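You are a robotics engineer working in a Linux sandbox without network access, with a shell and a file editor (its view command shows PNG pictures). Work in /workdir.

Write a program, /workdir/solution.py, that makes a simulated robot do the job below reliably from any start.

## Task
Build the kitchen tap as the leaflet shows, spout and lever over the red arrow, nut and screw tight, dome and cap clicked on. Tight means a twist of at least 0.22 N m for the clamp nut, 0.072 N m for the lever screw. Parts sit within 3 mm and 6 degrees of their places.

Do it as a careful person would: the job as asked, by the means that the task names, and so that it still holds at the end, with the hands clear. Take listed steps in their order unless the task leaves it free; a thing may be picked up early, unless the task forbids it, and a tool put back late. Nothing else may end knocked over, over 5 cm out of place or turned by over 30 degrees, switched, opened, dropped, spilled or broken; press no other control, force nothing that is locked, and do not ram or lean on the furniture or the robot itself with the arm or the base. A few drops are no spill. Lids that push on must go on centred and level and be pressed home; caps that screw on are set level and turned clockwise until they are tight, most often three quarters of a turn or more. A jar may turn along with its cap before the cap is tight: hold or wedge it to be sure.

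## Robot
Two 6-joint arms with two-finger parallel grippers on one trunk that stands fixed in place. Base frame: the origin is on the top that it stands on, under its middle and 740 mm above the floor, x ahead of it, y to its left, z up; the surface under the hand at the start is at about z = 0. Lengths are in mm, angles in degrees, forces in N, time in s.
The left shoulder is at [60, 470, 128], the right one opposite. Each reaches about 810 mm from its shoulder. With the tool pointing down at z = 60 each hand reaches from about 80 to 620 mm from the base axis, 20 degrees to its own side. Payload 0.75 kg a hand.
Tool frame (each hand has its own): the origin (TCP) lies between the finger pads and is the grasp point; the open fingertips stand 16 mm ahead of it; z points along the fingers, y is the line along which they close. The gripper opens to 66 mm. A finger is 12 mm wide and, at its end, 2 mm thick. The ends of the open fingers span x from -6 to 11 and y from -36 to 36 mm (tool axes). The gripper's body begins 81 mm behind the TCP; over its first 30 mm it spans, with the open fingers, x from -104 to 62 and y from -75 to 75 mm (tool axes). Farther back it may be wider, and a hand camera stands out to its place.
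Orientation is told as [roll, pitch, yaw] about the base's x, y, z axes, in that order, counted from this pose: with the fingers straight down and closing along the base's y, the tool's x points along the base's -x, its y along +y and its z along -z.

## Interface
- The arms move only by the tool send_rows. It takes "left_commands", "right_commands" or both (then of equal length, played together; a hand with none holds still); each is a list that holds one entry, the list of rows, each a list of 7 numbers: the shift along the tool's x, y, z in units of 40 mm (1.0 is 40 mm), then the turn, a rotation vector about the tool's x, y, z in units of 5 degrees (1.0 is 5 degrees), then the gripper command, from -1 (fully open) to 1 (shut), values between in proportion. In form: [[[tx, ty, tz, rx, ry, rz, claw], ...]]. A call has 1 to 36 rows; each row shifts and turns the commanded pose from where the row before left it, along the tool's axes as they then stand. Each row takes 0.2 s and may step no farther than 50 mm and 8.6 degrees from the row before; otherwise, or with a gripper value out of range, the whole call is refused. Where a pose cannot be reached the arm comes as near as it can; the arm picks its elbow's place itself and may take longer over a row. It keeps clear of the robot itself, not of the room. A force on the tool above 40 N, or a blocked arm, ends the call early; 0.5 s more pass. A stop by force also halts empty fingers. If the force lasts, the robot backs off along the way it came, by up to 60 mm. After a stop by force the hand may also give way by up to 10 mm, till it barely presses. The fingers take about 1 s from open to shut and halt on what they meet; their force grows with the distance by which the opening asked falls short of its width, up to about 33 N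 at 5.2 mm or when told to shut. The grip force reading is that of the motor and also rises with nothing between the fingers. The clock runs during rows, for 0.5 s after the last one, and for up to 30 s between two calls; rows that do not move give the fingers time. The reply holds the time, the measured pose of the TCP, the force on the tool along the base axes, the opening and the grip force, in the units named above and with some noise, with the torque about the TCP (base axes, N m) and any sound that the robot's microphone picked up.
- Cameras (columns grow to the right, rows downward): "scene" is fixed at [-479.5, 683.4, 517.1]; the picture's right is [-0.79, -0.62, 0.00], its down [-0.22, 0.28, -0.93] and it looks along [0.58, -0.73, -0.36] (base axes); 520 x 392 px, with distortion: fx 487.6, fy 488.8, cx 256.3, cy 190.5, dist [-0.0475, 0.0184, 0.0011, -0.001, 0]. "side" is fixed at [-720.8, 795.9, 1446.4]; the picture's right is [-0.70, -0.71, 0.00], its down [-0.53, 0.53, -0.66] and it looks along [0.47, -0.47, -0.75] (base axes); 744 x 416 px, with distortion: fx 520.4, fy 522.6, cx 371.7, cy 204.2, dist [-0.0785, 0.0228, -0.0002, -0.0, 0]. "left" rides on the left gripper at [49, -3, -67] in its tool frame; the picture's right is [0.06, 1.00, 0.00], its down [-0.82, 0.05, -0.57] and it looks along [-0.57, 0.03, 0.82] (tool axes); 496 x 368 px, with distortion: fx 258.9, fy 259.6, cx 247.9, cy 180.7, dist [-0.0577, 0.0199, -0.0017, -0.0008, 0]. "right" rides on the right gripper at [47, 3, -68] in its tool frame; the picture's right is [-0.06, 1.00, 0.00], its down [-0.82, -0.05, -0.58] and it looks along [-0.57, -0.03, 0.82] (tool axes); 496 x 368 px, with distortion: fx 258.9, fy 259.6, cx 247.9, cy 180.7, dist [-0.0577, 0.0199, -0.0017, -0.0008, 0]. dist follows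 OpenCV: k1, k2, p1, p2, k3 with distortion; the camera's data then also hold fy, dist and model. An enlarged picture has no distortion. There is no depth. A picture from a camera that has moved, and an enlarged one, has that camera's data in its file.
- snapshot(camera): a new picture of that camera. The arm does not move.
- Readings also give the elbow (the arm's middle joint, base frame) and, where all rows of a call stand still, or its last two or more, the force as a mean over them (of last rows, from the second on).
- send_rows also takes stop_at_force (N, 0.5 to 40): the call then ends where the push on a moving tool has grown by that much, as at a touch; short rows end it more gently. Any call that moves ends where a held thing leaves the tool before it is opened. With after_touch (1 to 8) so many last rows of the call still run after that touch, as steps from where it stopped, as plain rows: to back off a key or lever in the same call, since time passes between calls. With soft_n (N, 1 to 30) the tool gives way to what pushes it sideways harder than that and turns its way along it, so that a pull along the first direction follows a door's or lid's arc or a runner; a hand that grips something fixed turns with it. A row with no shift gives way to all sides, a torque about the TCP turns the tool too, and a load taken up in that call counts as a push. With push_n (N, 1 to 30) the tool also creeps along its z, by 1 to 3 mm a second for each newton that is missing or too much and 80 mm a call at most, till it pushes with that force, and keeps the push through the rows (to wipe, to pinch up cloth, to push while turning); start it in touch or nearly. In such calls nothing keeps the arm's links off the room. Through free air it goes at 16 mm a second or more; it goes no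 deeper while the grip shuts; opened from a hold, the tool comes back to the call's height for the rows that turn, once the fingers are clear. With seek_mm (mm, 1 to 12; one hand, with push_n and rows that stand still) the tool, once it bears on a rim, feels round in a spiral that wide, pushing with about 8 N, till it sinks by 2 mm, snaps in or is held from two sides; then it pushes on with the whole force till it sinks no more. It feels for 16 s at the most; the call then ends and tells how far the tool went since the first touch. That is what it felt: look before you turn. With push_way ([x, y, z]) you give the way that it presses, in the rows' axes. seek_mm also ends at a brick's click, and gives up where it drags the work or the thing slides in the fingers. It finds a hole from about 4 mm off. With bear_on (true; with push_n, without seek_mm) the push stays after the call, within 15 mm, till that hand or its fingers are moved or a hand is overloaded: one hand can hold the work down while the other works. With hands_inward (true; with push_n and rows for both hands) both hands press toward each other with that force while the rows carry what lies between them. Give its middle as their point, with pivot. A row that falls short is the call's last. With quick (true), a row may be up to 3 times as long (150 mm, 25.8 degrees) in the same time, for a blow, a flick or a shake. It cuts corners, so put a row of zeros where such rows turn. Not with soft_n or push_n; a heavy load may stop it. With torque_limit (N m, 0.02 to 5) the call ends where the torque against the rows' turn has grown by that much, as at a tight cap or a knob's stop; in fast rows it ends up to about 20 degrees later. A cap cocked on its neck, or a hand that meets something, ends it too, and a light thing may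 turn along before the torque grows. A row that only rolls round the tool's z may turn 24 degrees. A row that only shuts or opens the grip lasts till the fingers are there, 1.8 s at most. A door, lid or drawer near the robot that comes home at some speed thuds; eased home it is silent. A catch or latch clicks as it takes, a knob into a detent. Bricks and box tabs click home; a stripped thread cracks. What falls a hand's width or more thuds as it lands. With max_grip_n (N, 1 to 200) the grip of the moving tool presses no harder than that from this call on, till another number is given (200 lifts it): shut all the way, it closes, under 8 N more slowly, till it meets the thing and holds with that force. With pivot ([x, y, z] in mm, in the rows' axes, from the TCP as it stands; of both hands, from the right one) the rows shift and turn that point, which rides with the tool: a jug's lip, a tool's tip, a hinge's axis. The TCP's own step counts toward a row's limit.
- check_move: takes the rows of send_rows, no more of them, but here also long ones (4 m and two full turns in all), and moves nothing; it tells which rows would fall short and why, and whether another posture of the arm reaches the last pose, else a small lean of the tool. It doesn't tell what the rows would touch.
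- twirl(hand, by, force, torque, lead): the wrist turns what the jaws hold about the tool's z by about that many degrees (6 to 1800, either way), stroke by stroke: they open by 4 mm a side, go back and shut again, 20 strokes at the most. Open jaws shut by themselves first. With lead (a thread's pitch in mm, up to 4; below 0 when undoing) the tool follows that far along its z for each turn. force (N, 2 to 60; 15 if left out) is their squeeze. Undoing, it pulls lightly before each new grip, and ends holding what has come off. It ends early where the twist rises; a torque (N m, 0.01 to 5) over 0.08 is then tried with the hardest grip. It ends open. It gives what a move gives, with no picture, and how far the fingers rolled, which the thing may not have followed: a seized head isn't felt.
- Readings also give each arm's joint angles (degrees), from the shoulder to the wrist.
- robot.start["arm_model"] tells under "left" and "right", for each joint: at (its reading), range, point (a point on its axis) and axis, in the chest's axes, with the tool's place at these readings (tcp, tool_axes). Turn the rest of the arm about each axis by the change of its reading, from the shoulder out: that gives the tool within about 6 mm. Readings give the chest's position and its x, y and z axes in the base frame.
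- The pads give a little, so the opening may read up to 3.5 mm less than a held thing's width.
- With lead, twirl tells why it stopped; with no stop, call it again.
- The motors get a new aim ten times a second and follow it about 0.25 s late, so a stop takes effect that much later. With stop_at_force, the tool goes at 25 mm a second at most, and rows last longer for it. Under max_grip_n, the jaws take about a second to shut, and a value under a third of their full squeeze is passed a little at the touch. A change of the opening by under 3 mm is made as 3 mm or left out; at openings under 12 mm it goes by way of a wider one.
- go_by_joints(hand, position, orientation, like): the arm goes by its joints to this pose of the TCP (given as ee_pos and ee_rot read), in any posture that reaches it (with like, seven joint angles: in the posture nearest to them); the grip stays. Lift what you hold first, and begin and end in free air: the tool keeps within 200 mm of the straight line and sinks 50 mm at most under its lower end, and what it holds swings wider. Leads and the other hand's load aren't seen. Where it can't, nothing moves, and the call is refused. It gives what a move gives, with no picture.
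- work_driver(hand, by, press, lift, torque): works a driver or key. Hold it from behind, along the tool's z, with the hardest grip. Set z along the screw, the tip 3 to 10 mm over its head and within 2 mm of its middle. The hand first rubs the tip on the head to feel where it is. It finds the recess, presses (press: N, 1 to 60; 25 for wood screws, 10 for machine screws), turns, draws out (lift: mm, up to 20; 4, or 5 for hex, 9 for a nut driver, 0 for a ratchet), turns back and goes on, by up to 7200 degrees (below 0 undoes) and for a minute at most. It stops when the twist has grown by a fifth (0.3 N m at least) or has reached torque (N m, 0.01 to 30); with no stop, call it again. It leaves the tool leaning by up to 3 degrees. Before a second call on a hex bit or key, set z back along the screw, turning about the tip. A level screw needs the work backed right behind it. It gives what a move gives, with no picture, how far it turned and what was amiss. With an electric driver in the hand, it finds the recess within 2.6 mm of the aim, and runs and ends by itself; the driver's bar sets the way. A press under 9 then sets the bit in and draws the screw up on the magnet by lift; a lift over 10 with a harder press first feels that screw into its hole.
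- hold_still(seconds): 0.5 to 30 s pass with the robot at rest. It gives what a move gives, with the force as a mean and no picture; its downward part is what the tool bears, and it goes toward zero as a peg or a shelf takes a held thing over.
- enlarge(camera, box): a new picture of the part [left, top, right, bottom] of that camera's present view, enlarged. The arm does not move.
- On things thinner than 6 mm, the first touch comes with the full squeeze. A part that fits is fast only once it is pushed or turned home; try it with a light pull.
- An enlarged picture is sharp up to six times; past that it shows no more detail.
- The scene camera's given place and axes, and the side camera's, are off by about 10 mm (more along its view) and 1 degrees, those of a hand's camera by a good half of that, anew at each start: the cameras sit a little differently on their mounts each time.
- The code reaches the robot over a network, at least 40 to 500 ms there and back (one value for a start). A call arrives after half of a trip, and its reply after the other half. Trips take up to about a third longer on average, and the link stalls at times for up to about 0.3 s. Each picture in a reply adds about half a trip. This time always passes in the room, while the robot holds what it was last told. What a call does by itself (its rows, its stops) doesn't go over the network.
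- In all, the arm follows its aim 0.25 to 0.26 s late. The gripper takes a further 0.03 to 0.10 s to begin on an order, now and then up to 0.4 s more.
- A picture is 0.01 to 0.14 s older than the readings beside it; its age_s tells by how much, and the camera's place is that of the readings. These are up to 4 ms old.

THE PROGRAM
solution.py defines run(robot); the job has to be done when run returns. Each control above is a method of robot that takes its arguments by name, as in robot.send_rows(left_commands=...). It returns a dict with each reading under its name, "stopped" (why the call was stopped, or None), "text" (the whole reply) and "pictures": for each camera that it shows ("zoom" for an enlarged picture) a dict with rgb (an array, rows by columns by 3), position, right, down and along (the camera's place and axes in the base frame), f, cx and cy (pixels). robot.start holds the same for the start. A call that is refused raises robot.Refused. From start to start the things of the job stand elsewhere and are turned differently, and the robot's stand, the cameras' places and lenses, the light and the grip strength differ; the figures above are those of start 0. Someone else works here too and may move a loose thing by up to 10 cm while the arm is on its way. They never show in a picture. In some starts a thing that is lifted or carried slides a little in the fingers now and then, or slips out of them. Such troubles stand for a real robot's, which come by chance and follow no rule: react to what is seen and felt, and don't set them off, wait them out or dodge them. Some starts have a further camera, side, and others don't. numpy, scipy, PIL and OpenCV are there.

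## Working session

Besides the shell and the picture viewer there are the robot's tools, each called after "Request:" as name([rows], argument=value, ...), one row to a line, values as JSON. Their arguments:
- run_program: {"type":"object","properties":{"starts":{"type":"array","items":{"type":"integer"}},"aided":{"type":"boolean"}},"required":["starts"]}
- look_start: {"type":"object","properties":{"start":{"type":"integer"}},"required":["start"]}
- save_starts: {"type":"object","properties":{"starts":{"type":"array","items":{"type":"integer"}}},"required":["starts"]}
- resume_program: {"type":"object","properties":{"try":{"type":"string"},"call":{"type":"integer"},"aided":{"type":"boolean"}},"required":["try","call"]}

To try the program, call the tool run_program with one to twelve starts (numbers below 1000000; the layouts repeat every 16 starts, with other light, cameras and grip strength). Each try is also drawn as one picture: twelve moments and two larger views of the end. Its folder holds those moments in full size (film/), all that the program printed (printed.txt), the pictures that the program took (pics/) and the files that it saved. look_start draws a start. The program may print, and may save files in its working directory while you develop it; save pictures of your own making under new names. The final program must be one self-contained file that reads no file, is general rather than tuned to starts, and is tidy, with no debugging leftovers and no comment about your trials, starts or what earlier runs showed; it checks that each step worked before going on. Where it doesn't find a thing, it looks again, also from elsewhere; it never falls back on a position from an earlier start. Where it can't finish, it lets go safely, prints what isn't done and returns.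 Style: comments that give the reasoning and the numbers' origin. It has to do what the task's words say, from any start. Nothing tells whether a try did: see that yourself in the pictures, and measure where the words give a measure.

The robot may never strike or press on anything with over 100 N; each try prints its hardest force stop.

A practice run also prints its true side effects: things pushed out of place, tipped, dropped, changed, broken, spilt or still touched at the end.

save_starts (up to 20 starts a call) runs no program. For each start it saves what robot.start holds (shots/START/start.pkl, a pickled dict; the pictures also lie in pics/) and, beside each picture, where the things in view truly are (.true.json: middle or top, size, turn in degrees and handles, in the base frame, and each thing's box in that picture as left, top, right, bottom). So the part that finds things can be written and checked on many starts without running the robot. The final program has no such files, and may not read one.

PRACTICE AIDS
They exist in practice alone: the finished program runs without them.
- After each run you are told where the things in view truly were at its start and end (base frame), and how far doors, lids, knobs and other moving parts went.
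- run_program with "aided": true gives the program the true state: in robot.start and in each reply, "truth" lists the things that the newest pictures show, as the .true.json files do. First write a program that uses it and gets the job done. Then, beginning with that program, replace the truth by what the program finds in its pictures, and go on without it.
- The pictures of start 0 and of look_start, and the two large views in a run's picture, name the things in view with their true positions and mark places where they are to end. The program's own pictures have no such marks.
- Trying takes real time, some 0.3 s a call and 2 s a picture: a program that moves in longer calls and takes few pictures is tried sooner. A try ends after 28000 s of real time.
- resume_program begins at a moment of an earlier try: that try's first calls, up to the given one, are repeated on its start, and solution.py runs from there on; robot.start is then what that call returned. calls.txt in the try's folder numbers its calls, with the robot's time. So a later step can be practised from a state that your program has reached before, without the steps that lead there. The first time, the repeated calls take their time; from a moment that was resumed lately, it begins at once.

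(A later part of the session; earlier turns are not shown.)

```bash
cd /workdir; cat build.py
```

```text
import sys,glob
src=''.join(open(f).read() for f in sorted(glob.glob('/workdir/src/*.py')))
open('/workdir/dev/lib.py','w').write(src)
open('/workdir/solution.py','w').write(src+''.join('\n'+open('/workdir/dev/'+f).read() for f in sys.argv[1:]))
```

```bash
cd /workdir && cat src/00_head.py src/40_vision.py src/46_parts.py
```

```text
"""Builds the kitchen tap: base ring, spout, slip ring, cartridge, clamp nut, dome, lever, screw, cap.

The parts fit with about 1 mm of play, while the arms' readings are off by several. So the program
first looks at the tap's stand from many postures, and solves for each arm's errors. It then maps
the bench and finds the parts by their outlines. The arm nearer to the tap fits them all, and the
other one brings what lies too far off. Each part is measured before it is taken, in the fingers
and on the tap; one that was moved, slipped or fell over is sought again and stood up.

The wrist turns the nut and the screw till they bear more than the twist that is asked. The screw
is turned by the fingers, since neither arm reaches high enough to hold the driver over it.

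Sizes of parts and of the hand are measured from pictures. Lengths are mm, angles degrees, forces N.
"""
import collections
import contextlib
import copy
import functools
import itertools
import math

import cv2
import numpy as np
from scipy import ndimage
from scipy.spatial import cKDTree
from scipy.spatial.transform import Rotation


# ---------------------------------------------------------------- fitting outlines to pictures

# An edge is told by a step in one mix of red, green and blue, which is higher inside the thing.
# Chrome takes any colour, so there a step of any kind counts.
ANY = np.zeros(3)
RED = np.array([1.0, -1.0, 0.0])
YELLOW = np.array([0.5, 0.5, -1.0])
PALE = np.array([0.7, 0.3, 0.0])
DARK = np.array([0.0, -0.4, -0.6])
BLUE = np.array([-1.0, -0.3, 0.8])
DIRECTIONS = 12  # edge directions told apart in coarse searches


class View:
    """One undistorted picture of a hand camera, with the joint angles at which it was taken."""

    def __init__(self, arm, picture):
        self.arm, self.q, self.width = arm, arm.joints_of(picture), arm.width
        self.part, self.held = arm.part, arm.held
        self.rgb = np.ascontiguousarray(picture["rgb"])
        self.f, self.centre = picture["f"], np.array([picture["cx"], picture["cy"]])
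        self.size = np.array(self.rgb.shape[1::-1])
        self.screens = []  # solids that stand between the camera and what is sought

    @property
    def camera(self):
        """Worked out anew each time, so that old pictures gain from a later calibration."""
        return self.arm.tool_at(self.q) @ self.arm.mount

    def pixels(self, in_camera):
        return self.centre + self.f * in_camera[..., :2] / np.maximum(in_camera[..., 2:], 1.0)

    def project(self, points):
        return self.pixels(apply(inv(self.camera), points))

    def rays(self, pixels):
        flat = (np.asarray(pixels, float) - self.centre) / self.f
        return unit(np.concatenate([flat, np.ones_like(flat[..., :1])], -1) @ self.camera[:3, :3].T)

    def on_level(self, pixels, height):
        eye, rays = self.camera[:3, 3], self.rays(pixels)
        return eye + rays * (height - eye[2]) / np.minimum(rays[..., 2:], -1e-3)

    def shows(self, pixels, border=3):
        return ((pixels > border) & (pixels < self.size - 1 - border)).all(-1)

    def reduced(self, point, scale):
        """The same view shrunk, if need be, till a pixel is so many mm at that point."""
        factor = np.linalg.norm(point - self.camera[:3, 3]) / (self.f * scale)
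        if factor > 0.9:
            return self
        small = copy.copy(self)
        small.rgb = cv2.resize(self.rgb, None, fx=factor, fy=factor, interpolation=cv2.INTER_AREA)
        small.f, small.centre = self.f * factor, (self.centre + 0.5) * factor - 0.5
        small.size = np.array(small.rgb.shape[1::-1])
        return small

    def smooth(self):
        return cv2.GaussianBlur(self.rgb.astype(np.float32), (0, 0), 0.8)

    def mask_of(self, solids):
        """The pixels covered by convex solids, each given by points in the camera's frame."""
        mask = np.zeros(self.rgb.shape[:2], np.uint8)
        for solid in solids:
            corners = np.clip(self.pixels(solid), -5000, 5000)
            cv2.fillConvexPoly(mask, cv2.convexHull(np.round(corners).astype(np.int32)), 1)
        return mask

    def fingers(self, sought=None):
        """The pixels hidden by the fingers, by screens, and by what is held unless that is the part sought."""
        solids = finger_solids(self.width) + [apply(inv(self.arm.tool_at(self.q)), solid) for solid in self.screens]
        if self.part and self.part is not sought:
            solids += [apply(self.held, solid) for solid in self.part.solids]
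        mask = self.mask_of([apply(inv(self.arm.mount), solid) for solid in solids])
        return cv2.dilate(mask, np.ones((7, 7), np.uint8))


class Outline:
    """Points along a thing's visible edges: place, direction, outward side and kind of edge."""

    def __init__(self):
        self.rows = np.zeros((0, 4, 3))

    def add(self, points, along, outward, mix):
        self.rows = np.concatenate([self.rows, np.stack(np.broadcast_arrays(points, along, outward, mix), 1)])

    def line(self, a, b, outward, mix, count):
        a, b = np.asarray(a, float), np.asarray(b, float)
        self.add(a + (b - a) * np.linspace(0.12, 0.88, count)[:, None], unit(b - a), outward, mix)

    def circle(self, radius, height, mix, angles, outward=1):
        spokes = compass(angles)
        self.add(spokes * radius + Z * height, compass(angles + 90), spokes * outward, mix)

    def flanks(self, radius, low, high, eye, mix, count):
        """The two lines along which an upright cylinder turns away from the eye."""
        distance = math.hypot(*eye[:2])
        if distance > 1.5 * radius:
            spread = math.degrees(math.acos(radius / distance))
            for spoke in compass(swing(Z, X, eye) + np.array([spread, -spread])):
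                self.line(spoke * radius + Z * low, spoke * radius + Z * high, spoke, mix, count)

    def keep(self, which):
        self.rows = self.rows[which]
        return self

    @property
    def points(self):
        return self.rows[:, 0]


class Overlay:
    """An outline laid over one picture."""

    def __init__(self, view, camera, outline, hidden):
        self.view, self.to_camera, self.outline, self.hidden = view, inv(camera), outline, hidden
        self.image = view.smooth()
        self.slopes = np.stack([cv2.Sobel(self.image, cv2.CV_32F, *d, ksize=3) / 8 for d in ((1, 0), (0, 1))])
        # Most of any picture is plain, so the median slope is the camera's grain.
        self.grain = max(0.8, float(np.median(np.linalg.norm(self.slopes[0, ::3, ::3], axis=-1))))

    def lay(self, T):
        """Model points in sight, their pixels, outward normals in the picture and colour mixes."""
        relative = self.to_camera @ T
        points, along, outward, mix = self.outline(inv(relative)[:3, 3]).rows.transpose(1, 0, 2)
        at, ahead, outside = (self.view.pixels(apply(relative, points + 0.1 * d)) for d in (0, along, outward))
        normals = unit(ahead - at)[:, ::-1] * [1, -1]
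        normals *= np.where(((outside - at) * normals).sum(1, keepdims=True) < 0, -1, 1)
        seen = self.view.shows(at)
        columns, rows = np.round(at[seen]).astype(int).T
        seen[seen] = self.hidden[rows, columns] == 0
        return points[seen], at[seen], normals[seen], mix[seen]

    def edge_maps(self):
        """For each direction, how clearly (0 to 1) each pixel lies on an edge of that direction."""
        return edge_maps(self.slopes, self.grain) * (self.hidden == 0)

    def slide(self, T, reach):
        """The best place for the outline within reach (mm) across the line of sight, and its score."""
        points, at, normals, _ = self.lay(T)
        if len(at) < 12:
            return T, -np.inf
        scale = apply(self.to_camera @ T, points.mean(0))[2] / self.view.f
        span = int(min(reach / scale, 150)) + 1
        votes = np.zeros((2 * span + 1, 2 * span + 1), np.float32)
        for corner, direction in zip(np.round(at).astype(int) - span, direction_of(normals)):
            (left, top), (right, bottom) = np.maximum(corner, 0), np.minimum(corner + 2 * span + 1, self.view.size)
            votes[top - corner[1]:bottom - corner[1], left - corner[0]:right - corner[0]] += \
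                self.edge_maps[direction, top:bottom, left:right]
        _, score, _, best = cv2.minMaxLoc(votes)
        return shift((np.array(best) - span) * scale @ self.to_camera[:2, :3]) @ T, score - len(at) / 4

    def match(self, T, reach):
        """For each model point, the likeliest edge within reach (pixels) along its normal."""
        points, at, normals, mix = self.lay(T)
        if not len(at):
            return points, at, normals, np.zeros(0)
        steps = np.arange(-reach - 3.5, reach + 3.6, 0.5)
        lines, aside = at[:, None] + normals[:, None] * steps[:, None], normals[:, None, ::-1] * [1.4, -1.4]
        colours = np.mean([cv2.remap(self.image, (lines + k * aside).astype(np.float32), None, cv2.INTER_LINEAR,
                                     borderMode=cv2.BORDER_REPLICATE) for k in (-1, 0, 1)], 0)  # evens out a thread
        fall = colours[:, :-2] - colours[:, 2:]
        rise = np.where(mix.any(1)[:, None], 1.5 * np.einsum("nsc,nc->ns", fall, mix), np.linalg.norm(fall, axis=2))
        before, here, after, steps = rise[:, 4:-6], rise[:, 5:-5], rise[:, 6:-4], steps[6:-6]
        sharp = here - np.minimum(rise[:, :-10], rise[:, 10:]).clip(0)  # a shadow's slope goes on to both sides
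        clarity = np.where((here >= before) & (here > after) & (sharp > 2.5 * self.grain) & (sharp > 0.3 * here),
                           sharp / (np.abs(sharp) + 8 * self.grain), 0)
        pick = np.arange(len(at)), (clarity * np.exp(-0.5 * (steps / reach) ** 2)).argmax(1)
        between = 0.25 * (before[pick] - after[pick]) / np.minimum(before[pick] - 2 * here[pick] + after[pick], -1e-6)
        offsets = steps[pick[1]] + np.clip(between, -0.5, 0.5)
        return points, at + normals * offsets[:, None], normals, clarity[pick]


def direction_of(normals):
    return np.round(np.arctan2(normals[..., 1], normals[..., 0]) / np.pi * DIRECTIONS).astype(int) % DIRECTIONS


def edge_maps(slopes, grain):
    xx, xy, yy = ((slopes[i] * slopes[j]).sum(-1) for i, j in ((0, 0), (0, 1), (1, 1)))
    energy = xx + yy + 1e-6
    # Dividing by the strongest slope nearby keeps a glaring edge as thin as a faint one.
    clarity = np.sqrt(energy / (cv2.dilate(energy, np.ones((5, 5), np.uint8)) + (5 * grain) ** 2))
    maps = []
    for c, s, _ in compass(np.arange(DIRECTIONS) * 180 / DIRECTIONS).tolist():
        maps.append(clarity * ((c * c * xx + 2 * c * s * xy + s * s * yy) / energy) ** 4)
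    return np.array(maps)


Fit = collections.namedtuple("Fit", "pose share count information")


def refine(overlays, T, expected, spread, reaches=(4, 3, 2, 1.5)):
    """Move a pose until its outline lies on the pictures' edges.

    spread tells how far (degrees about, mm along the bench's axes) it may be from the expected one.
    The result's share is the part of the outline in sight that found an edge.
    """
    def varied(six):
        return pose(rot(six[:3]) @ expected[:3, :3], expected[:3, 3] + six[3:])

    def misses(moved):
        return np.concatenate([((o.view.pixels(apply(o.to_camera @ moved, points)) - found) * normals).sum(1)
                               for o, (points, found, normals, _) in zip(overlays, matches)])

    x, prior = np.r_[rotvec(T @ inv(expected)), (T - expected)[:3, 3]], np.diag(1 / np.square(spread))
    for reach in reaches:
        matches = [overlay.match(varied(x), reach) for overlay in overlays]
        clarity = np.concatenate([match[3] for match in matches])
        if len(clarity) < 12:
            return Fit(T, 0.0, 0, np.zeros((6, 6)))
        for _ in range(3):
            miss, slope = jacobian(lambda six: misses(varied(six)), x)
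            weights = clarity / (1 + (miss / (0.3 * reach)) ** 2)
            x = x - np.linalg.solve(slope.T * weights @ slope + prior, slope.T @ (weights * miss) + prior @ x)
    T = varied(x)
    miss, slope = jacobian(lambda six: misses(T @ from_six(six)), np.zeros(6))
    hits = (np.abs(miss) < 1.0) & (clarity > 0)
    return Fit(T, hits.mean(), int(hits.sum()), slope[hits].T @ slope[hits])


# ---------------------------------------------------------------- the parts

class Prism:
    """A piece of a part, upright in its own frame: round (a radius) or flat-sided (corners).

    edges names those that show well. A chrome wall mirrors the bench, so its foot does not.
    """

    def __init__(self, section, low, high, edges, mix=ANY, hole=False, frame=np.eye(4)):
        self.low, self.high, self.edges, self.mix, self.hole, self.frame = low, high, edges, mix, hole, frame
        self.radius = section if np.isscalar(section) else None
        self.corners = compass(np.arange(0, 360, 15)) * section if self.radius else section
        sides = np.roll(self.corners, -1, 0) - self.corners
        self.normals = unit(np.cross(sides, Z))
        if self.radius:
            angles = np.linspace(0, 360, 20 + 4 * int(section / 3), endpoint=False)
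            self.rim = compass(angles) * section, compass(angles + 90), compass(angles)
        else:
            counts = np.clip(np.linalg.norm(sides, axis=1) / 3, 4, 40).astype(int)
            which, part = np.array([(k, (i + 0.5) / n) for k, n in enumerate(counts) for i in range(n)]).T
            which = which.astype(int)
            self.rim = self.corners[which] + sides[which] * part[:, None], unit(sides)[which], self.normals[which]

    @property
    def hull(self):
        return apply(self.frame, np.vstack([self.corners + Z * self.low, self.corners + Z * self.high]))

    def skin(self):
        """Points all over its wall and top."""
        heights = np.linspace(self.low, self.high, 2 + int((self.high - self.low) / 4))
        return apply(self.frame, np.vstack([self.rim[0] + Z * height for height in heights]
                                           + [self.rim[0] * share + Z * self.high for share in np.arange(0, 1, 0.125)]))

    def holds(self, points):
        """Which points are inside; a margin of 0.15 mm keeps an edge from hiding itself."""
        local, margin = apply(inv(self.frame), points), -0.15 if self.hole else 0.15
        inside = (local[:, 2] > self.low + margin) & (local[:, 2] < self.high - margin)
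        if self.radius:
            inside &= local[:, 0] ** 2 + local[:, 1] ** 2 < (self.radius - margin) ** 2
        else:
            inside[inside] = (local[inside] @ self.normals.T < (self.corners * self.normals).sum(1) - margin).all(1)
        return inside

    def outline(self, eye):
        eye, outline = apply(inv(self.frame), eye), Outline()
        points, along, outward = self.rim
        for name, height, facing in (("top", self.high, eye[2] > self.high), ("foot", self.low, eye[2] < self.low)):
            if name in self.edges:
                side = -outward if self.hole else outward
                between_faces = (((eye - points) * side).sum(1) > 0) == facing
                outline.add(points + Z * height, along, side, np.where(between_faces[:, None], ANY, self.mix))
        if "sides" in self.edges:
            count = int(np.clip((self.high - self.low) / min(2.5, (self.radius or 9) / 2.5), 4, 24))
            if self.radius:
                outline.flanks(self.radius, self.low, self.high, eye, self.mix, count)
            else:
                facing = ((eye - self.corners) * self.normals).sum(1) > 0
                for corner in self.corners[facing != np.roll(facing, 1)]:
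                    outline.line(corner + Z * self.low, corner + Z * self.high, corner - self.corners.mean(0),
                                 self.mix, count)
        outline.rows[:, :3] = outline.rows[:, :3] @ self.frame[:3, :3].T
        outline.rows[:, 0] += self.frame[:3, 3]
        return outline


def box(back, front, side):
    return np.array([(front, side, 0), (back, side, 0), (back, -side, 0), (front, -side, 0)], float)


def twelve_sided(radius):
    return compass(np.arange(15, 360, 30)) * radius


def lying(height, tilt=0, roll=0):
    """The pose of a part on the bench."""
    return shift(Z * height) @ turn(Y * tilt) @ turn(X * roll)


SIGHT_STEPS = np.r_[0.6, np.arange(1.5, 30, 1.5), np.arange(30, 120, 3)]


class Part:
    """A part in the frame it has on the tap: the origin under its hub, x along the arrow.

    Once it has fallen over it shows other edges, which on_side and inverted give.
    """

    def __init__(self, name, pieces, seat, entry, grip, yaws=range(0, 360, 15), period=0, detail=0.25,
                 rests=(lying(0),), falls=(), on_side=(), inverted=()):
        self.name, self.pieces = name, pieces
        self.seat, self.entry = seat, entry  # the origin's height when home, and where it first meets the tap
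        self.span, self.waist, self.bite = grip  # its width and height where gripped; how far the tips reach past
        self.yaws = yaws  # the turns at which it can be gripped
        self.period = period  # the turn after which it looks the same again; 0 for a round part
        self.detail = detail  # mm to a pixel for fitting it
        self.rests, self.falls = list(rests), list(falls)  # how it is laid out; how else it may lie after a fall
        self.fallen = [Part(name, shown, seat, entry, grip) if shown else self for shown in (on_side, inverted)]
        self.mark = Z * (-5 if lean(rests[0]) > 45 else pieces[0].high)  # what it is sought by: its top, or its middle
        self.solids = [piece.hull for piece in pieces if not piece.hole]
        self.corners = np.vstack(self.solids)
        self.skin = np.vstack([piece.skin() for piece in pieces if not piece.hole])
        self.skin = self.skin[np.unique(np.round(self.skin / 3), axis=0, return_index=True)[1]]

    def toppled(self, T):
        return lean(T) > 45 + lean(self.rests[0])

    def holds(self, points):
        inside = np.zeros(len(points), bool)
        for piece in self.pieces:
            inside[piece.holds(points)] = not piece.hole
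        return inside

    def hides(self, points, eye):
        sight = points[:, None] + unit(eye - points)[:, None] * SIGHT_STEPS[:, None]
        return self.holds(sight.reshape(-1, 3)).reshape(sight.shape[:2]).any(1)

    def outline(self, eye):
        outline = Outline()
        outline.rows = np.concatenate([piece.outline(eye).rows for piece in self.pieces if piece.edges])
        return outline.keep(~self.hides(outline.points, eye))


BODY = Prism(BODY_RADIUS, SLAB_TOP, BODY_TOP, "")
SLAB = Prism(box(SLAB_BACK, SLAB_FRONT, SLAB_SIDE), 0, SLAB_TOP, "")
GAP = Prism(box(-GAP_SIDE, GAP_SIDE, SLAB_SIDE + 1), -1, GAP_TOP, "")
BASE_RING = Part("base ring", [
    Prism(28.0, 0, 10, "top"), Prism(22.6, 9.4, 10, "top", hole=True), Prism(21.45, 0, 9.15, "top", hole=True),
], seat=50, entry=124, grip=(54, 7, 4.5))
SPOUT = Part("spout", [
    Prism(25.9, 0, 48, "top"), Prism(9.5, 30, 175, "sides", frame=shift(Z * 16) @ turn(Y * 71.5)),
    Prism(10, 52, 80, "", frame=shift(X * 181)), Prism(21.3, 0, 48, "top", hole=True),
], seat=59, entry=124, grip=(50, 45, 3.5), yaws=(90, 270), period=360, detail=0.35,
    rests=[lying(6.3, 14), lying(0)], falls=[lying(25, 5, 90), lying(25, 5, -90)], on_side=[
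    Prism(25.9, 0, 48, "top foot sides"), Prism(9.5, 30, 175, "sides", frame=shift(Z * 16) @ turn(Y * 71.5)),
])
SLIP_RING = Part("slip ring", [
    Prism(26.0, 0, 5, "top foot"), Prism(21.4, 0, 5, "top", hole=True),
], seat=107, entry=124, grip=(50, 4.5, 3.5), rests=[lying(0), lying(12)])
CARTRIDGE = Part("cartridge", [
    Prism(17.5, 0, 33.5, "top foot sides"), Prism(12.1, 33.5, 48, "top foot sides"),
    Prism(box(-4.75, 4.75, 4.75), 48, 66, "top foot sides", YELLOW),
    Prism(box(-20.5, -17, 3), 23, 33, "top foot sides", RED),
], seat=91, entry=124, grip=(24, 44, 4.5), period=360, falls=[lying(17, 90)], on_side=[
    Prism(17.5, 0, 33.5, "top foot sides"), Prism(12.1, 33.5, 48, "top sides"), Prism(6, 48, 66, ""),
])
NUT = Part("clamp nut", [
    Prism(twelve_sided(24.4), 0, 14, "top foot sides", YELLOW), Prism(twelve_sided(13.35), 0, 14, "top", hole=True),
], seat=115, entry=124, grip=(47, 8, 5), yaws=range(0, 360, 30), period=30)
DOME = Part("dome", [
    Prism(27.9, 0, 17.9, "top"), Prism(24.8, 17, 23, "top"), Prism(14.3, 0, 25, "top", hole=True),
], seat=111.5, entry=129, grip=(54, 13, 5), falls=[lying(25, 180)], inverted=[
    Prism(27.9, 0, 1, "foot"), Prism(25.7, 0, 1, "foot", hole=True), Prism(14.3, 24.5, 25, "foot", hole=True),
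])
LEVER = Part("lever", [
    Prism(18.5, 0, 16.5, ""), Prism(17.6, 16, 18, "top"), Prism(box(17, 84.7, 8), 7, 13, "top"),
    Prism(box(17, 82.2, 5.6), 12, 15.5, "top"), Prism(2.8, 0, 18, "top", hole=True),
], seat=144, entry=157, grip=(37, 10, 5), yaws=(0, 30, 150, 180, 210, 330), period=360,
    rests=[lying(1.9, 6), lying(0)], falls=[lying(18, 178), lying(18, 7, 90), lying(18, 7, -90)], on_side=[
    Prism(box(-17, 17, 8.75), 0, 0.1, "top", frame=lying(8.75, 0, 90)),
    Prism(box(19, 84, 3), 0, 0.1, "top", frame=lying(11.5, 0, 90)),
], inverted=[
    Prism(18.0, 0, 18, "foot"), Prism(box(17, 84.7, 8), 10, 13, "foot"), Prism(box(17, 82.2, 5.6), 7.5, 11, "foot"),
    Prism(2.8, 13, 18, "foot", hole=True), Prism(box(-5.2, 5.2, 5.2), 0, 13, "foot", hole=True),
])
HUB = Part("lever's hub, on its side", LEVER.fallen[0].pieces[:1], seat=144, entry=157, grip=(37, 10, 5))
SCREW = Part("screw", [
    Prism(4.3, 0, 3, "foot sides"), Prism(3.55, 2.8, 4.1, "top"), Prism(2.3, -13.1, 0, "sides"),
    Prism(1.85, -13.8, -13.1, "foot"),
], seat=162, entry=171.3, grip=(8.6, 1.5, 2.6), yaws=(0, 12, -12), rests=[lying(4.2, 80)])
CAP = Part("cap", [
    Prism(10.95, 0, 8.5, "top foot sides"),
], seat=162, entry=166, grip=(22, 6.5, 4), detail=0.18, falls=[lying(10.6, 90)])
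BORE = Part("cap's bore", [
    Prism(10.95, 0, 8.5, ""), Prism(5.9, 0, 5, "foot", hole=True),
], seat=162, entry=166, grip=(22, 6.5, 4), detail=0.18)
CROWN = Prism(6, 8.5, 10.2, "")  # the cap's rounded top
PARTS = [BASE_RING, SPOUT, SLIP_RING, CARTRIDGE, NUT, DOME, LEVER, SCREW, CAP]  # in the leaflet's order


def before(part):
    return PARTS[:PARTS.index(part)]


def level_with_top(part):
    """The part's height when its underside is level with the top of the tap as built before it."""
    tops = [other.seat + other.corners[:, 2].max() for other in before(part) if other is not SPOUT]
    return max(tops + [BODY_TOP]) - part.corners[:, 2].min()


def built_on(part):
    """The part together with what is on the tap before it, which hides some of its edges."""
    under = [(BODY, 0)] + [(piece, other.seat) for other in before(part) for piece in other.pieces if not piece.hole]
    whole = copy.copy(part)
    whole.pieces = part.pieces + [Prism(piece.radius or piece.corners, piece.low, piece.high, "",
                                        frame=shift(Z * (seat - part.seat)) @ piece.frame) for piece, seat in under]
    return whole


def fit_part(view, part, guesses, reach, spread):
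    """The pose near any of the guesses at which the part's outline best matches the picture."""
    shape = part.fallen[int(lean(guesses[0]) > 135)] if part.toppled(guesses[0]) else part
    coarse, fine = (Overlay(v, v.camera, shape.outline, v.fingers(part))
                    for v in (view.reduced(guesses[0][:3, 3], part.detail * k) for k in (3, 1)))
    starts = sorted((coarse.slide(T, reach) + (T,) for T in guesses), key=lambda start: -start[1])[:3]
    fits = [refine([fine], refine([coarse], T, guess, spread, (3, 2)).pose, guess, spread) for T, _, guess in starts]
    return max(fits + [refine([fine], guesses[0], guesses[0], spread)], key=worth)


def worth(fit):
    return fit.count * fit.share


def fit_on_tap(view, part, home):
    """The part's pose on the tap, where it may have stuck at any height above its seat."""
    rises = np.arange(-2, min(part.entry - part.seat, 30) + 4, 2)
    turns = [turn(Z * yaw) @ turn(Y * droop) for yaw in (range(-12, 13, 4) if part.period else (0,))
             for droop in ((0, 4) if part is LEVER else (0,))]  # the lever droops till its screw is tight
    guesses = [shift(Z * rise) @ home @ turned for rise in rises for turned in turns]
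    return fit_part(view, built_on(part), [home] + guesses, 1.5, [3, 3, 10, 1, 1, 3])


def fit_askew(views, part, home):
    """The pose of a part that has dropped onto the tap and hangs there, by all of these pictures together."""
    top = shift(Z * (part.entry - part.seat)) @ home
    guesses = [top @ shift((compass(way) - Z) * tilt / 6) @ turn(compass(way + 90) * tilt)  # it slides as it tips
               for tilt in (10, 20, 30, 40) for way in range(0, 360, 20)]
    overlays = [Overlay(v, v.camera, part.outline, v.fingers()) for v in (view.reduced(top[:3, 3], 0.5) for view in views)]
    starts = [fit_part(view, part, guesses, 12, LEANING).pose for view in views]
    return max((refine(overlays, T, T, LEANING) for T in starts), key=worth)
```

```bash
cd /workdir && cat src/75_survey.py
```

```text
# ---------------------------------------------------------------- finding the parts

LYING = [0.7, 0.7, 10, 10, 10, 1.5]  # how far a part on the bench may be from a guess: degrees, then mm
LEANING = [5, 5, 10, 10, 10, 3]


def same_way(part, T, like):
    """Of the poses in which the part looks the same as in T, the one turned most like the other."""
    angle = swing(T[:3, 2], T[:3, 0], like[:3, 0])
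    return T @ turn(Z * (angle - (wrap(angle, part.period) if part.period else 0)))


def over(place, part, T):
    """A pose shifted level till the part's mark is over a place."""
    return shift((place - apply(T, part.mark)) * [1, 1, 0]) @ T


def fit_screw(view, guesses, reach):
    """A lying screw's edges mirror the bench, but its thread and facets stand out as a patch of fine detail."""
    view = view.reduced(guesses[0][:3, 3], SCREW.detail)
    overlay = Overlay(view, view.camera, SCREW.outline, view.fingers())
    span, shown = int(reach / SCREW.detail), 1 - overlay.hidden
    detail = cv2.GaussianBlur(((overlay.image - cv2.GaussianBlur(overlay.image, (0, 0), 1.2)) ** 2).sum(-1), (0, 0), 1)
    detail = np.pad(detail / (detail + 36 * max(0.1, np.median(detail))), span)
    likeness, best = 0, guesses[0]
    for T in guesses:
        drawn = view.mask_of([apply(overlay.to_camera @ T, solid) for solid in SCREW.solids])
        apart = cv2.distanceTransform(1 - drawn, cv2.DIST_L2, 3)
        core, ground = (apart < 1.5) * shown, (np.abs(apart - 6) < 4) * shown
        if core.sum() > 400:  # a third of it
            x, y, w, h = cv2.boundingRect(core | ground)
            pattern = (core / core.sum() - ground / ground.sum())[y:y + h, x:x + w].astype(np.float32)
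            votes = cv2.matchTemplate(detail[y:y + h + 2 * span, x:x + w + 2 * span], pattern, cv2.TM_CCORR)
            _, score, _, at = cv2.minMaxLoc(votes)
            if score > likeness:
                mark = apply(T, SCREW.mark)
                likeness, best = score, over(view.on_level(view.project(mark) + at - span, mark[2]), SCREW, T)
    fit = refine([overlay], best, best, [0.7, 0.7, 4, 0.5, 0.5, 0.5], (3, 2, 1.5))
    return fit._replace(share=min(1.4 * likeness, fit.share + 0.2))  # scaled to match the other parts' shares


def stripes(view, poses):
    """How plainly the spout's tube shows at each pose: its back mirrors the ceiling, its flanks the bench."""
    light, scores = np.where(view.fingers(SPOUT), np.nan, np.log(view.smooth()[..., 0] + 3)), []
    for T in poses:
        tube = T @ SPOUT.pieces[1].frame
        spine = apply(tube, grid(0, 0, np.arange(50, 170, 4)))
        sight = unit(view.camera[:3, 3] - spine)
        back, aside = spine + 10 * unit(sight + Z), unit(np.cross(tube[:3, 2], sight))
        at = view.project(back[:, None] + aside[:, None] * np.arange(-11.5, 12)[:, None]).astype(np.float32)
        left, near, far, right = cv2.remap(light, at, None, cv2.INTER_LINEAR, borderValue=np.nan).reshape(-1, 4, 6).mean(2).T
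        contrast = np.tanh(2 * (near - left)) + np.tanh(2 * (far - right))
        scores.append(np.nansum(contrast) / 2 / len(spine))
    return np.array(scores)


def swung(part, T, yaws):
    """The pose turned by each of these angles about the upright through the part's mark."""
    return [over(apply(T, part.mark), part, turn(Z * yaw) @ T) for yaw in yaws]


def aimed(view, T, reach):
    """The spout's pose, turned onto the stripe of its tube; the outline alone may settle on a highlight."""
    poses = swung(SPOUT, T, np.arange(-reach, reach + 0.1, 0.5))
    scores = stripes(view, poses)
    return poses[scores.argmax()] if scores.max() > 0.3 else None


def swivel(view, home):
    """How far the spout is swung on the tap, or None. Its stripe lies a little to one side; its edges do not."""
    if (T := aimed(view, home, 45)) is None:
        return None
    view = view.reduced(home[:3, 3], 0.8)
    overlay = Overlay(view, view.camera, SPOUT.pieces[1].outline, view.fingers(SPOUT))

    def edges(yaw):
        _, at, normals, _ = overlay.lay(home @ turn(Z * yaw))
        columns, rows = np.round(at).astype(int).T
        return overlay.edge_maps[direction_of(normals), rows, columns].sum()

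    return max(heading(inv(home) @ T) + np.arange(-2.5, 2.6, 0.25), key=edges)


def right_way_round(view, T):
    """The cap's pose, turned over if need be: one face has a bore, and seen edge on, the other one bulges."""
    def bench_over_top(P):
        crown, wall = (view.mask_of([apply(inv(view.camera) @ P, piece.hull)]) for piece in (CROWN, CAP.pieces[0]))
        return tint(view)[crown > wall].sum() / ((crown > wall).sum() + 1)

    towards = unit(apply(inv(T), view.camera[:3, 3]))[2]
    open_side, shut_side = [T, T @ lying(8.5, 180)][::1 if towards < 0 else -1]
    if abs(towards) < 0.25:
        return min(open_side, shut_side, key=bench_over_top)
    return open_side if fit_part(view, BORE, [open_side], 1.5, np.ones(6)).share > 0.5 else shut_side


def with_heading(view, part, T):
    """The pose, if the picture also shows which way the part points, or else None."""
    if part is CAP:
        return right_way_round(view, T)
    if part is LEVER and 45 < lean(T) < 135:  # on its side, its bar is like any two straight edges
        return T if fit_part(view, HUB, [T], 1, np.ones(6)).share > 0.6 else None
    if part.toppled(T):
        return T
    if part is SPOUT:
        return aimed(view, T, 15)
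    if part is CARTRIDGE:
        poses = [T @ turn(Z * yaw) for yaw in range(0, 360, 90)]  # the stem is square
        keys = [view.mask_of([apply(inv(view.camera) @ P, part.solids[-1])]) for P in poses]
        redness = np.array([(key * (np.log(view.smooth() + 3) @ RED)).sum() / (key.sum() + 1) for key in keys])
        return poses[redness.argmax()] if redness.max() > max(0, np.sort(redness)[-2]) + 0.2 else None
    if part is LEVER:
        counts = [fit_part(view, part, [T @ turn(Z * yaw)], 1, LYING).count for yaw in (0, 120, 240)]
        return T if counts[0] > max(counts[1:]) + 18 else None
    return T


def fit_lying(view, part, guesses):
    if part is SCREW:
        return fit_screw(view, guesses, 10)
    reach, spread = (0.8 * part.span, LEANING) if part.toppled(guesses[0]) else (10, LYING)
    if part is SPOUT and spread is LYING:
        guesses = [guesses[k] for k in np.argsort(-stripes(view, guesses))[:6]]
    fit = fit_part(view, part, guesses, reach, LYING)
    return max([fit] + [fit_part(view, part, [shift(Z * rise) @ fit.pose], 5, spread) for rise in (-3, 3)], key=worth)


def fit_leaning(view, part, T):
    """The pose of a part that lies about as in T, but has one side up on something."""
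    level = T[2, 3] - part.span * lean(T) / 115  # a part that tips on its rim rises by its radius times the angle
    tilts = [shift(Z * (level + part.span * angle / 115)) @ turn(compass(way) * angle)
             for angle in (8, 16) for way in range(0, 360, 30)]
    guesses = [over(apply(T, part.mark), part, tilt @ turn(Z * heading(T))) for tilt in tilts]
    fit = max((fit_part(view, part, guesses[k::3], 15, LEANING) for k in range(3)), key=worth)
    return fit_part(view, part, [fit.pose @ turn(Z * yaw) for yaw in (0, -5, 5, -10, 10)], 3, LEANING)


def best_of(view, fits):
    """The part whose fit is best, and that fit. Parts are taken to lean only if none fits well as it is."""
    if max(fit.share for _, fit in fits) < 0.7:
        leaning = [(part, fit_leaning(view, part, fit.pose)) for part, fit in fits if lean(fit.pose) < 45]
        fits = fits + [(part, fit) for part, fit in leaning if fit.share > 0.7]
    return max(fits, key=lambda item: item[1].share * (item[1].count > 20))


def identify(view, place, parts, lost=None):
    """Which of these parts lies at a place, and how, or None. The rings are much alike, so the best match counts."""
    def fit_as(part, rests):
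        long = part in (SPOUT, LEVER) or 45 < lean(rests[0]) < 135
        yaws = range(0, 360, 5) if long else range(0, part.period or 1, 10)
        poses = [over(place, part, shift(place) @ rest) for rest in rests]
        return fit_lying(view, part, [guess for T in poses for guess in swung(part, T, yaws)])

    ways = {part: [part.rests] + [[fall] for fall in part.falls if part is lost] for part in parts}
    part, fit = best_of(view, [(part, max((fit_as(part, rests) for rests in ways[part]), key=worth)) for part in parts])
    least = 0.62 if part is not CAP else 0.78 if place[2] > GAP_TOP else 0.68  # the slab's dark spots look like the cap
    return (part, fit.pose) if fit.share > least and fit.count > 20 else None


def extent(part):
    """How far round its mark a picture has to reach to tell what the part is and how it is turned."""
    return {SPOUT: 130, LEVER: 90, SCREW: 22}.get(part, 42)


class Survey(Cell):
    """Finds the parts: pictures from high up give leads, and a closer look settles each."""

    def __init__(self, robot):
        super().__init__(robot)
        self.bench_top = None  # where on the bench a part can lie
        self.first_seen = {}

    @property
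    def fitter(self):
        """Only the nearer arm reaches the top of the tap with its fingers upright."""
        return self.nearest(self.stand[:3, 3])[0]

    def on_tap(self, part):
        T = self.places.get(part)
        return T is not None and np.linalg.norm((T - self.stand)[:2, 3]) < 5 and T[2, 3] > SLAB_TOP - 3

    def forget(self, part):
        self.last_seen[part] = self.places.pop(part)[:3, 3]

    def lose(self, part, why):
        self.forget(part)
        raise Trouble(f"the {part.name} {why}")

    def solids(self, places):
        return ([apply(T, solid) for part, T in places.items() for solid in part.solids]
                + [apply(self.stand, piece.hull) for piece in (SLAB, BODY)])

    def map_bench(self):
        self.first_seen = self.places | self.first_seen
        clutter, self.bench_top = map_clutter(self.overviews, self.solids(self.first_seen), self.body)
        rests = [np.r_[T[:2, 3], -3] for T in self.first_seen.values() if T[2, 3] > 9]  # hidden under raised parts
        self.clutter = np.vstack([clutter] + rests)

    def lead(self, part, places, tried):
        """The first of these places that is untried and has room for the part, or None."""
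        room = self.room(clutter=part is SCREW)  # the larger parts count as clutter themselves till they are found
        for place in places:
            x, y, level = apply(inv(self.stand), place)
            if (self.bench_top[tuple(((place[:2] - BENCH_CORNER) / CUBE[:2]).astype(int))]
                    and SLAB.holds([(x, y, 1)])[0] == (level > 0) and math.hypot(x, y) > BODY_RADIUS + part.span / 2
                    and min(np.linalg.norm(place - arm.chain.shoulder) for arm in self.arms) < 680  # in reach
                    and room.distance(place + grid(0, 0, np.arange(12, 61, 4))).min() > 10
                    and all(np.linalg.norm(place - other) > 12 for other in tried)):
                return place
        return None

    def loose(self, sought):
        """The part that is sought, and those that could be taken for it."""
        return [part for part in PARTS if part is sought or not (part is SCREW or self.on_tap(part))]

    def inspect(self, place, sought):
        """Look closely at a place, from several sides if need be, and note whichever part lies there."""
        misses, loose = 0, self.loose(sought)
        for slant in (0, -12, 10, -22, 20):
            distances = np.arange(170 + extent(sought), 420, 50)
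            middle = place + Z * sought.mark.clip(0)
            if misses < 2 and (arm := self.face(middle, distances, [PLUMB + slant])):
                view = arm.look(middle, extent(sought))
                part, T = identify(view, place, loose, sought if sought in self.first_seen else None) or (None, None)
                if part is None or part.toppled(T) and self.room(part, clutter=False).distance(T[:3, 3]) < 10:
                    misses += 1
                elif extent(part) != extent(sought):
                    sought = part
                elif (T := with_heading(view, part, T)) is not None:
                    self.places[part] = T
                    return

    def search(self, parts, views, tried, levels=(0,)):
        likely = {}
        for part in (part for part in parts if part not in self.places):
            scored = list(likely_places(views, part, levels))
            if part in self.first_seen and part.falls:
                scored += changed_places(views, self.solids(self.places), self.room())
            if part in self.first_seen and part in self.last_seen:  # what was lost has seldom gone far
                scored = [(score - min(0.25, math.dist(place[:2], self.last_seen[part][:2]) / 500), place)
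                          for score, place in scored]
            likely[part] = [place for _, place in sorted(scored, key=lambda item: -item[0])]
        for _ in range(4):
            leads = [(part, place) for part in likely
                     if part not in self.places and (place := self.lead(part, likely[part], tried)) is not None]
            for part, place in sorted(leads, key=lambda lead: -lead[1][1]):  # one arm's side, then the other's
                if part not in self.places and all(np.linalg.norm(place - other) > 12 for other in tried):
                    tried.append(place)
                    self.last_seen.setdefault(part, place)
                    self.inspect(place, part)
        if self.places.keys() - self.first_seen.keys() - {SCREW}:
            self.map_bench()

    def screens(self, part, T):
        """The slab, if a part at T is so low that it can get under it."""
        plate = np.maximum(SLAB.hull, [-np.inf, -np.inf, GAP_TOP])
        return [apply(self.stand, plate)] * bool(apply(T, part.corners)[:, 2].max() < GAP_TOP)

    def peer_under(self, part, edge):
        """Look at the foot of one edge of the slab from outside, since from above the slab hides it."""
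        middle, outward = apply(self.stand, edge), self.stand[:3, :3] @ unit(edge)
        if not (arm := self.face(middle, (200, 240, 280), (-25, -15, -5, 5), outward)):
            return
        leads = sorted(likely_places([arm.look(middle, 75)], part, (0,), 0.25), key=lambda lead: -lead[0])
        places = [place for _, place in leads if abs((place - middle) @ outward) < 35 and math.dist(place, middle) < 85]
        for place in places[:3]:
            view = arm.look(place, extent(part))
            view.screens = self.screens(part, part.rests[0])
            found, T = identify(view, place, self.loose(part)) or (None, None)
            if found is part and (T := with_heading(view, part, T)) is not None:
                self.places[part] = T
                return

    def peer_at_tap(self, part):
        """Look from several sides whether a part that was lost over the tap hangs on its top."""
        arm, top = self.fitter, apply(self.stand, Z * part.entry)
        arm.opening = FULL_OPENING
        if views := [arm.look(top + part.mark / 2, 45) for _ in self.tour(arm, top, (200,), (-10, 5), 3)]:
            fit = fit_askew(views, part, self.home(part))
            if fit.share > 0.55 and fit.pose[2, 3] > part.seat + 2:  # any lower, it is the part beneath
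                self.places[part] = fit.pose

    def locate(self, part):
        """If a part is missing, look where it last was, round the tap, over all the bench, and under the slab."""
        near, tap = self.last_seen.get(part, self.stand[:3, 3])[:2], self.stand[:2, 3]
        if part in self.first_seen.keys() - self.places.keys() and math.dist(near, tap) < 50:
            self.peer_at_tap(part)
        around, tried = 130 * compass(np.arange(45, 360, 90))[:, :2], []
        for spots in ([near], near + around, tap + around, LOOKOUTS, LOOKOUTS * [1, 1.3] + [-60, 0]):
            if part not in self.places:
                self.search([part], self.scan(spots), tried, (0, SLAB_TOP))
        for edge in (Y * SLAB_SIDE, -Y * SLAB_SIDE, X * SLAB_FRONT, X * SLAB_BACK):
            if part not in self.places:
                self.peer_under(part, edge)
        return part in self.places

    def survey(self):
        large = [part for part in PARTS if part is not SCREW]
        self.map_bench()
        self.search(large, self.details, [])
        for part in large:
            self.locate(part)
        # From above, anything may be as tall as the driver; views from the side tell its true height.
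        tall = self.clutter[(self.clutter[:, 2] == 10 * CUBE[2]) & (np.abs(self.clutter[:, 1]) < 440)]
        for _ in range(3):
            if len(tall):
                same = np.linalg.norm(tall - tall[np.abs(tall[:, 1]).argmin()], axis=1) < 140
                middle, tall = tall[same].mean(0), tall[~same]
                self.overviews += self.tour(self.nearest(middle)[0], middle, (260, 330), (-15, 5), 4)
        self.map_bench()
        self.search([SCREW], self.details, [])
        self.locate(SCREW)

    def relook(self, arm, part):
        """Fit a part afresh from where the arm is."""
        T = self.places[part]
        view = arm.look(apply(T, part.corners), 10)
        view.screens = self.screens(part, T)
        yaws = (0, -5, 5, -10, 10, -15, 15) if part.period or part is SCREW else (0,)
        _, fit = best_of(view, [(part, fit_lying(view, part, swung(part, T, yaws)))])
        if fit.share < 0.5:
            self.lose(part, "is not where it was")
        self.places[part] = same_way(part, fit.pose, T)
        if (part is CARTRIDGE or part.toppled(T)) and (seen := with_heading(view, part, self.places[part])) is not None:
            self.places[part] = seen
        if np.linalg.norm(rotvec(inv(T) @ self.places[part])) > 10:
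            raise Trouble(f"the {part.name} has turned")
```

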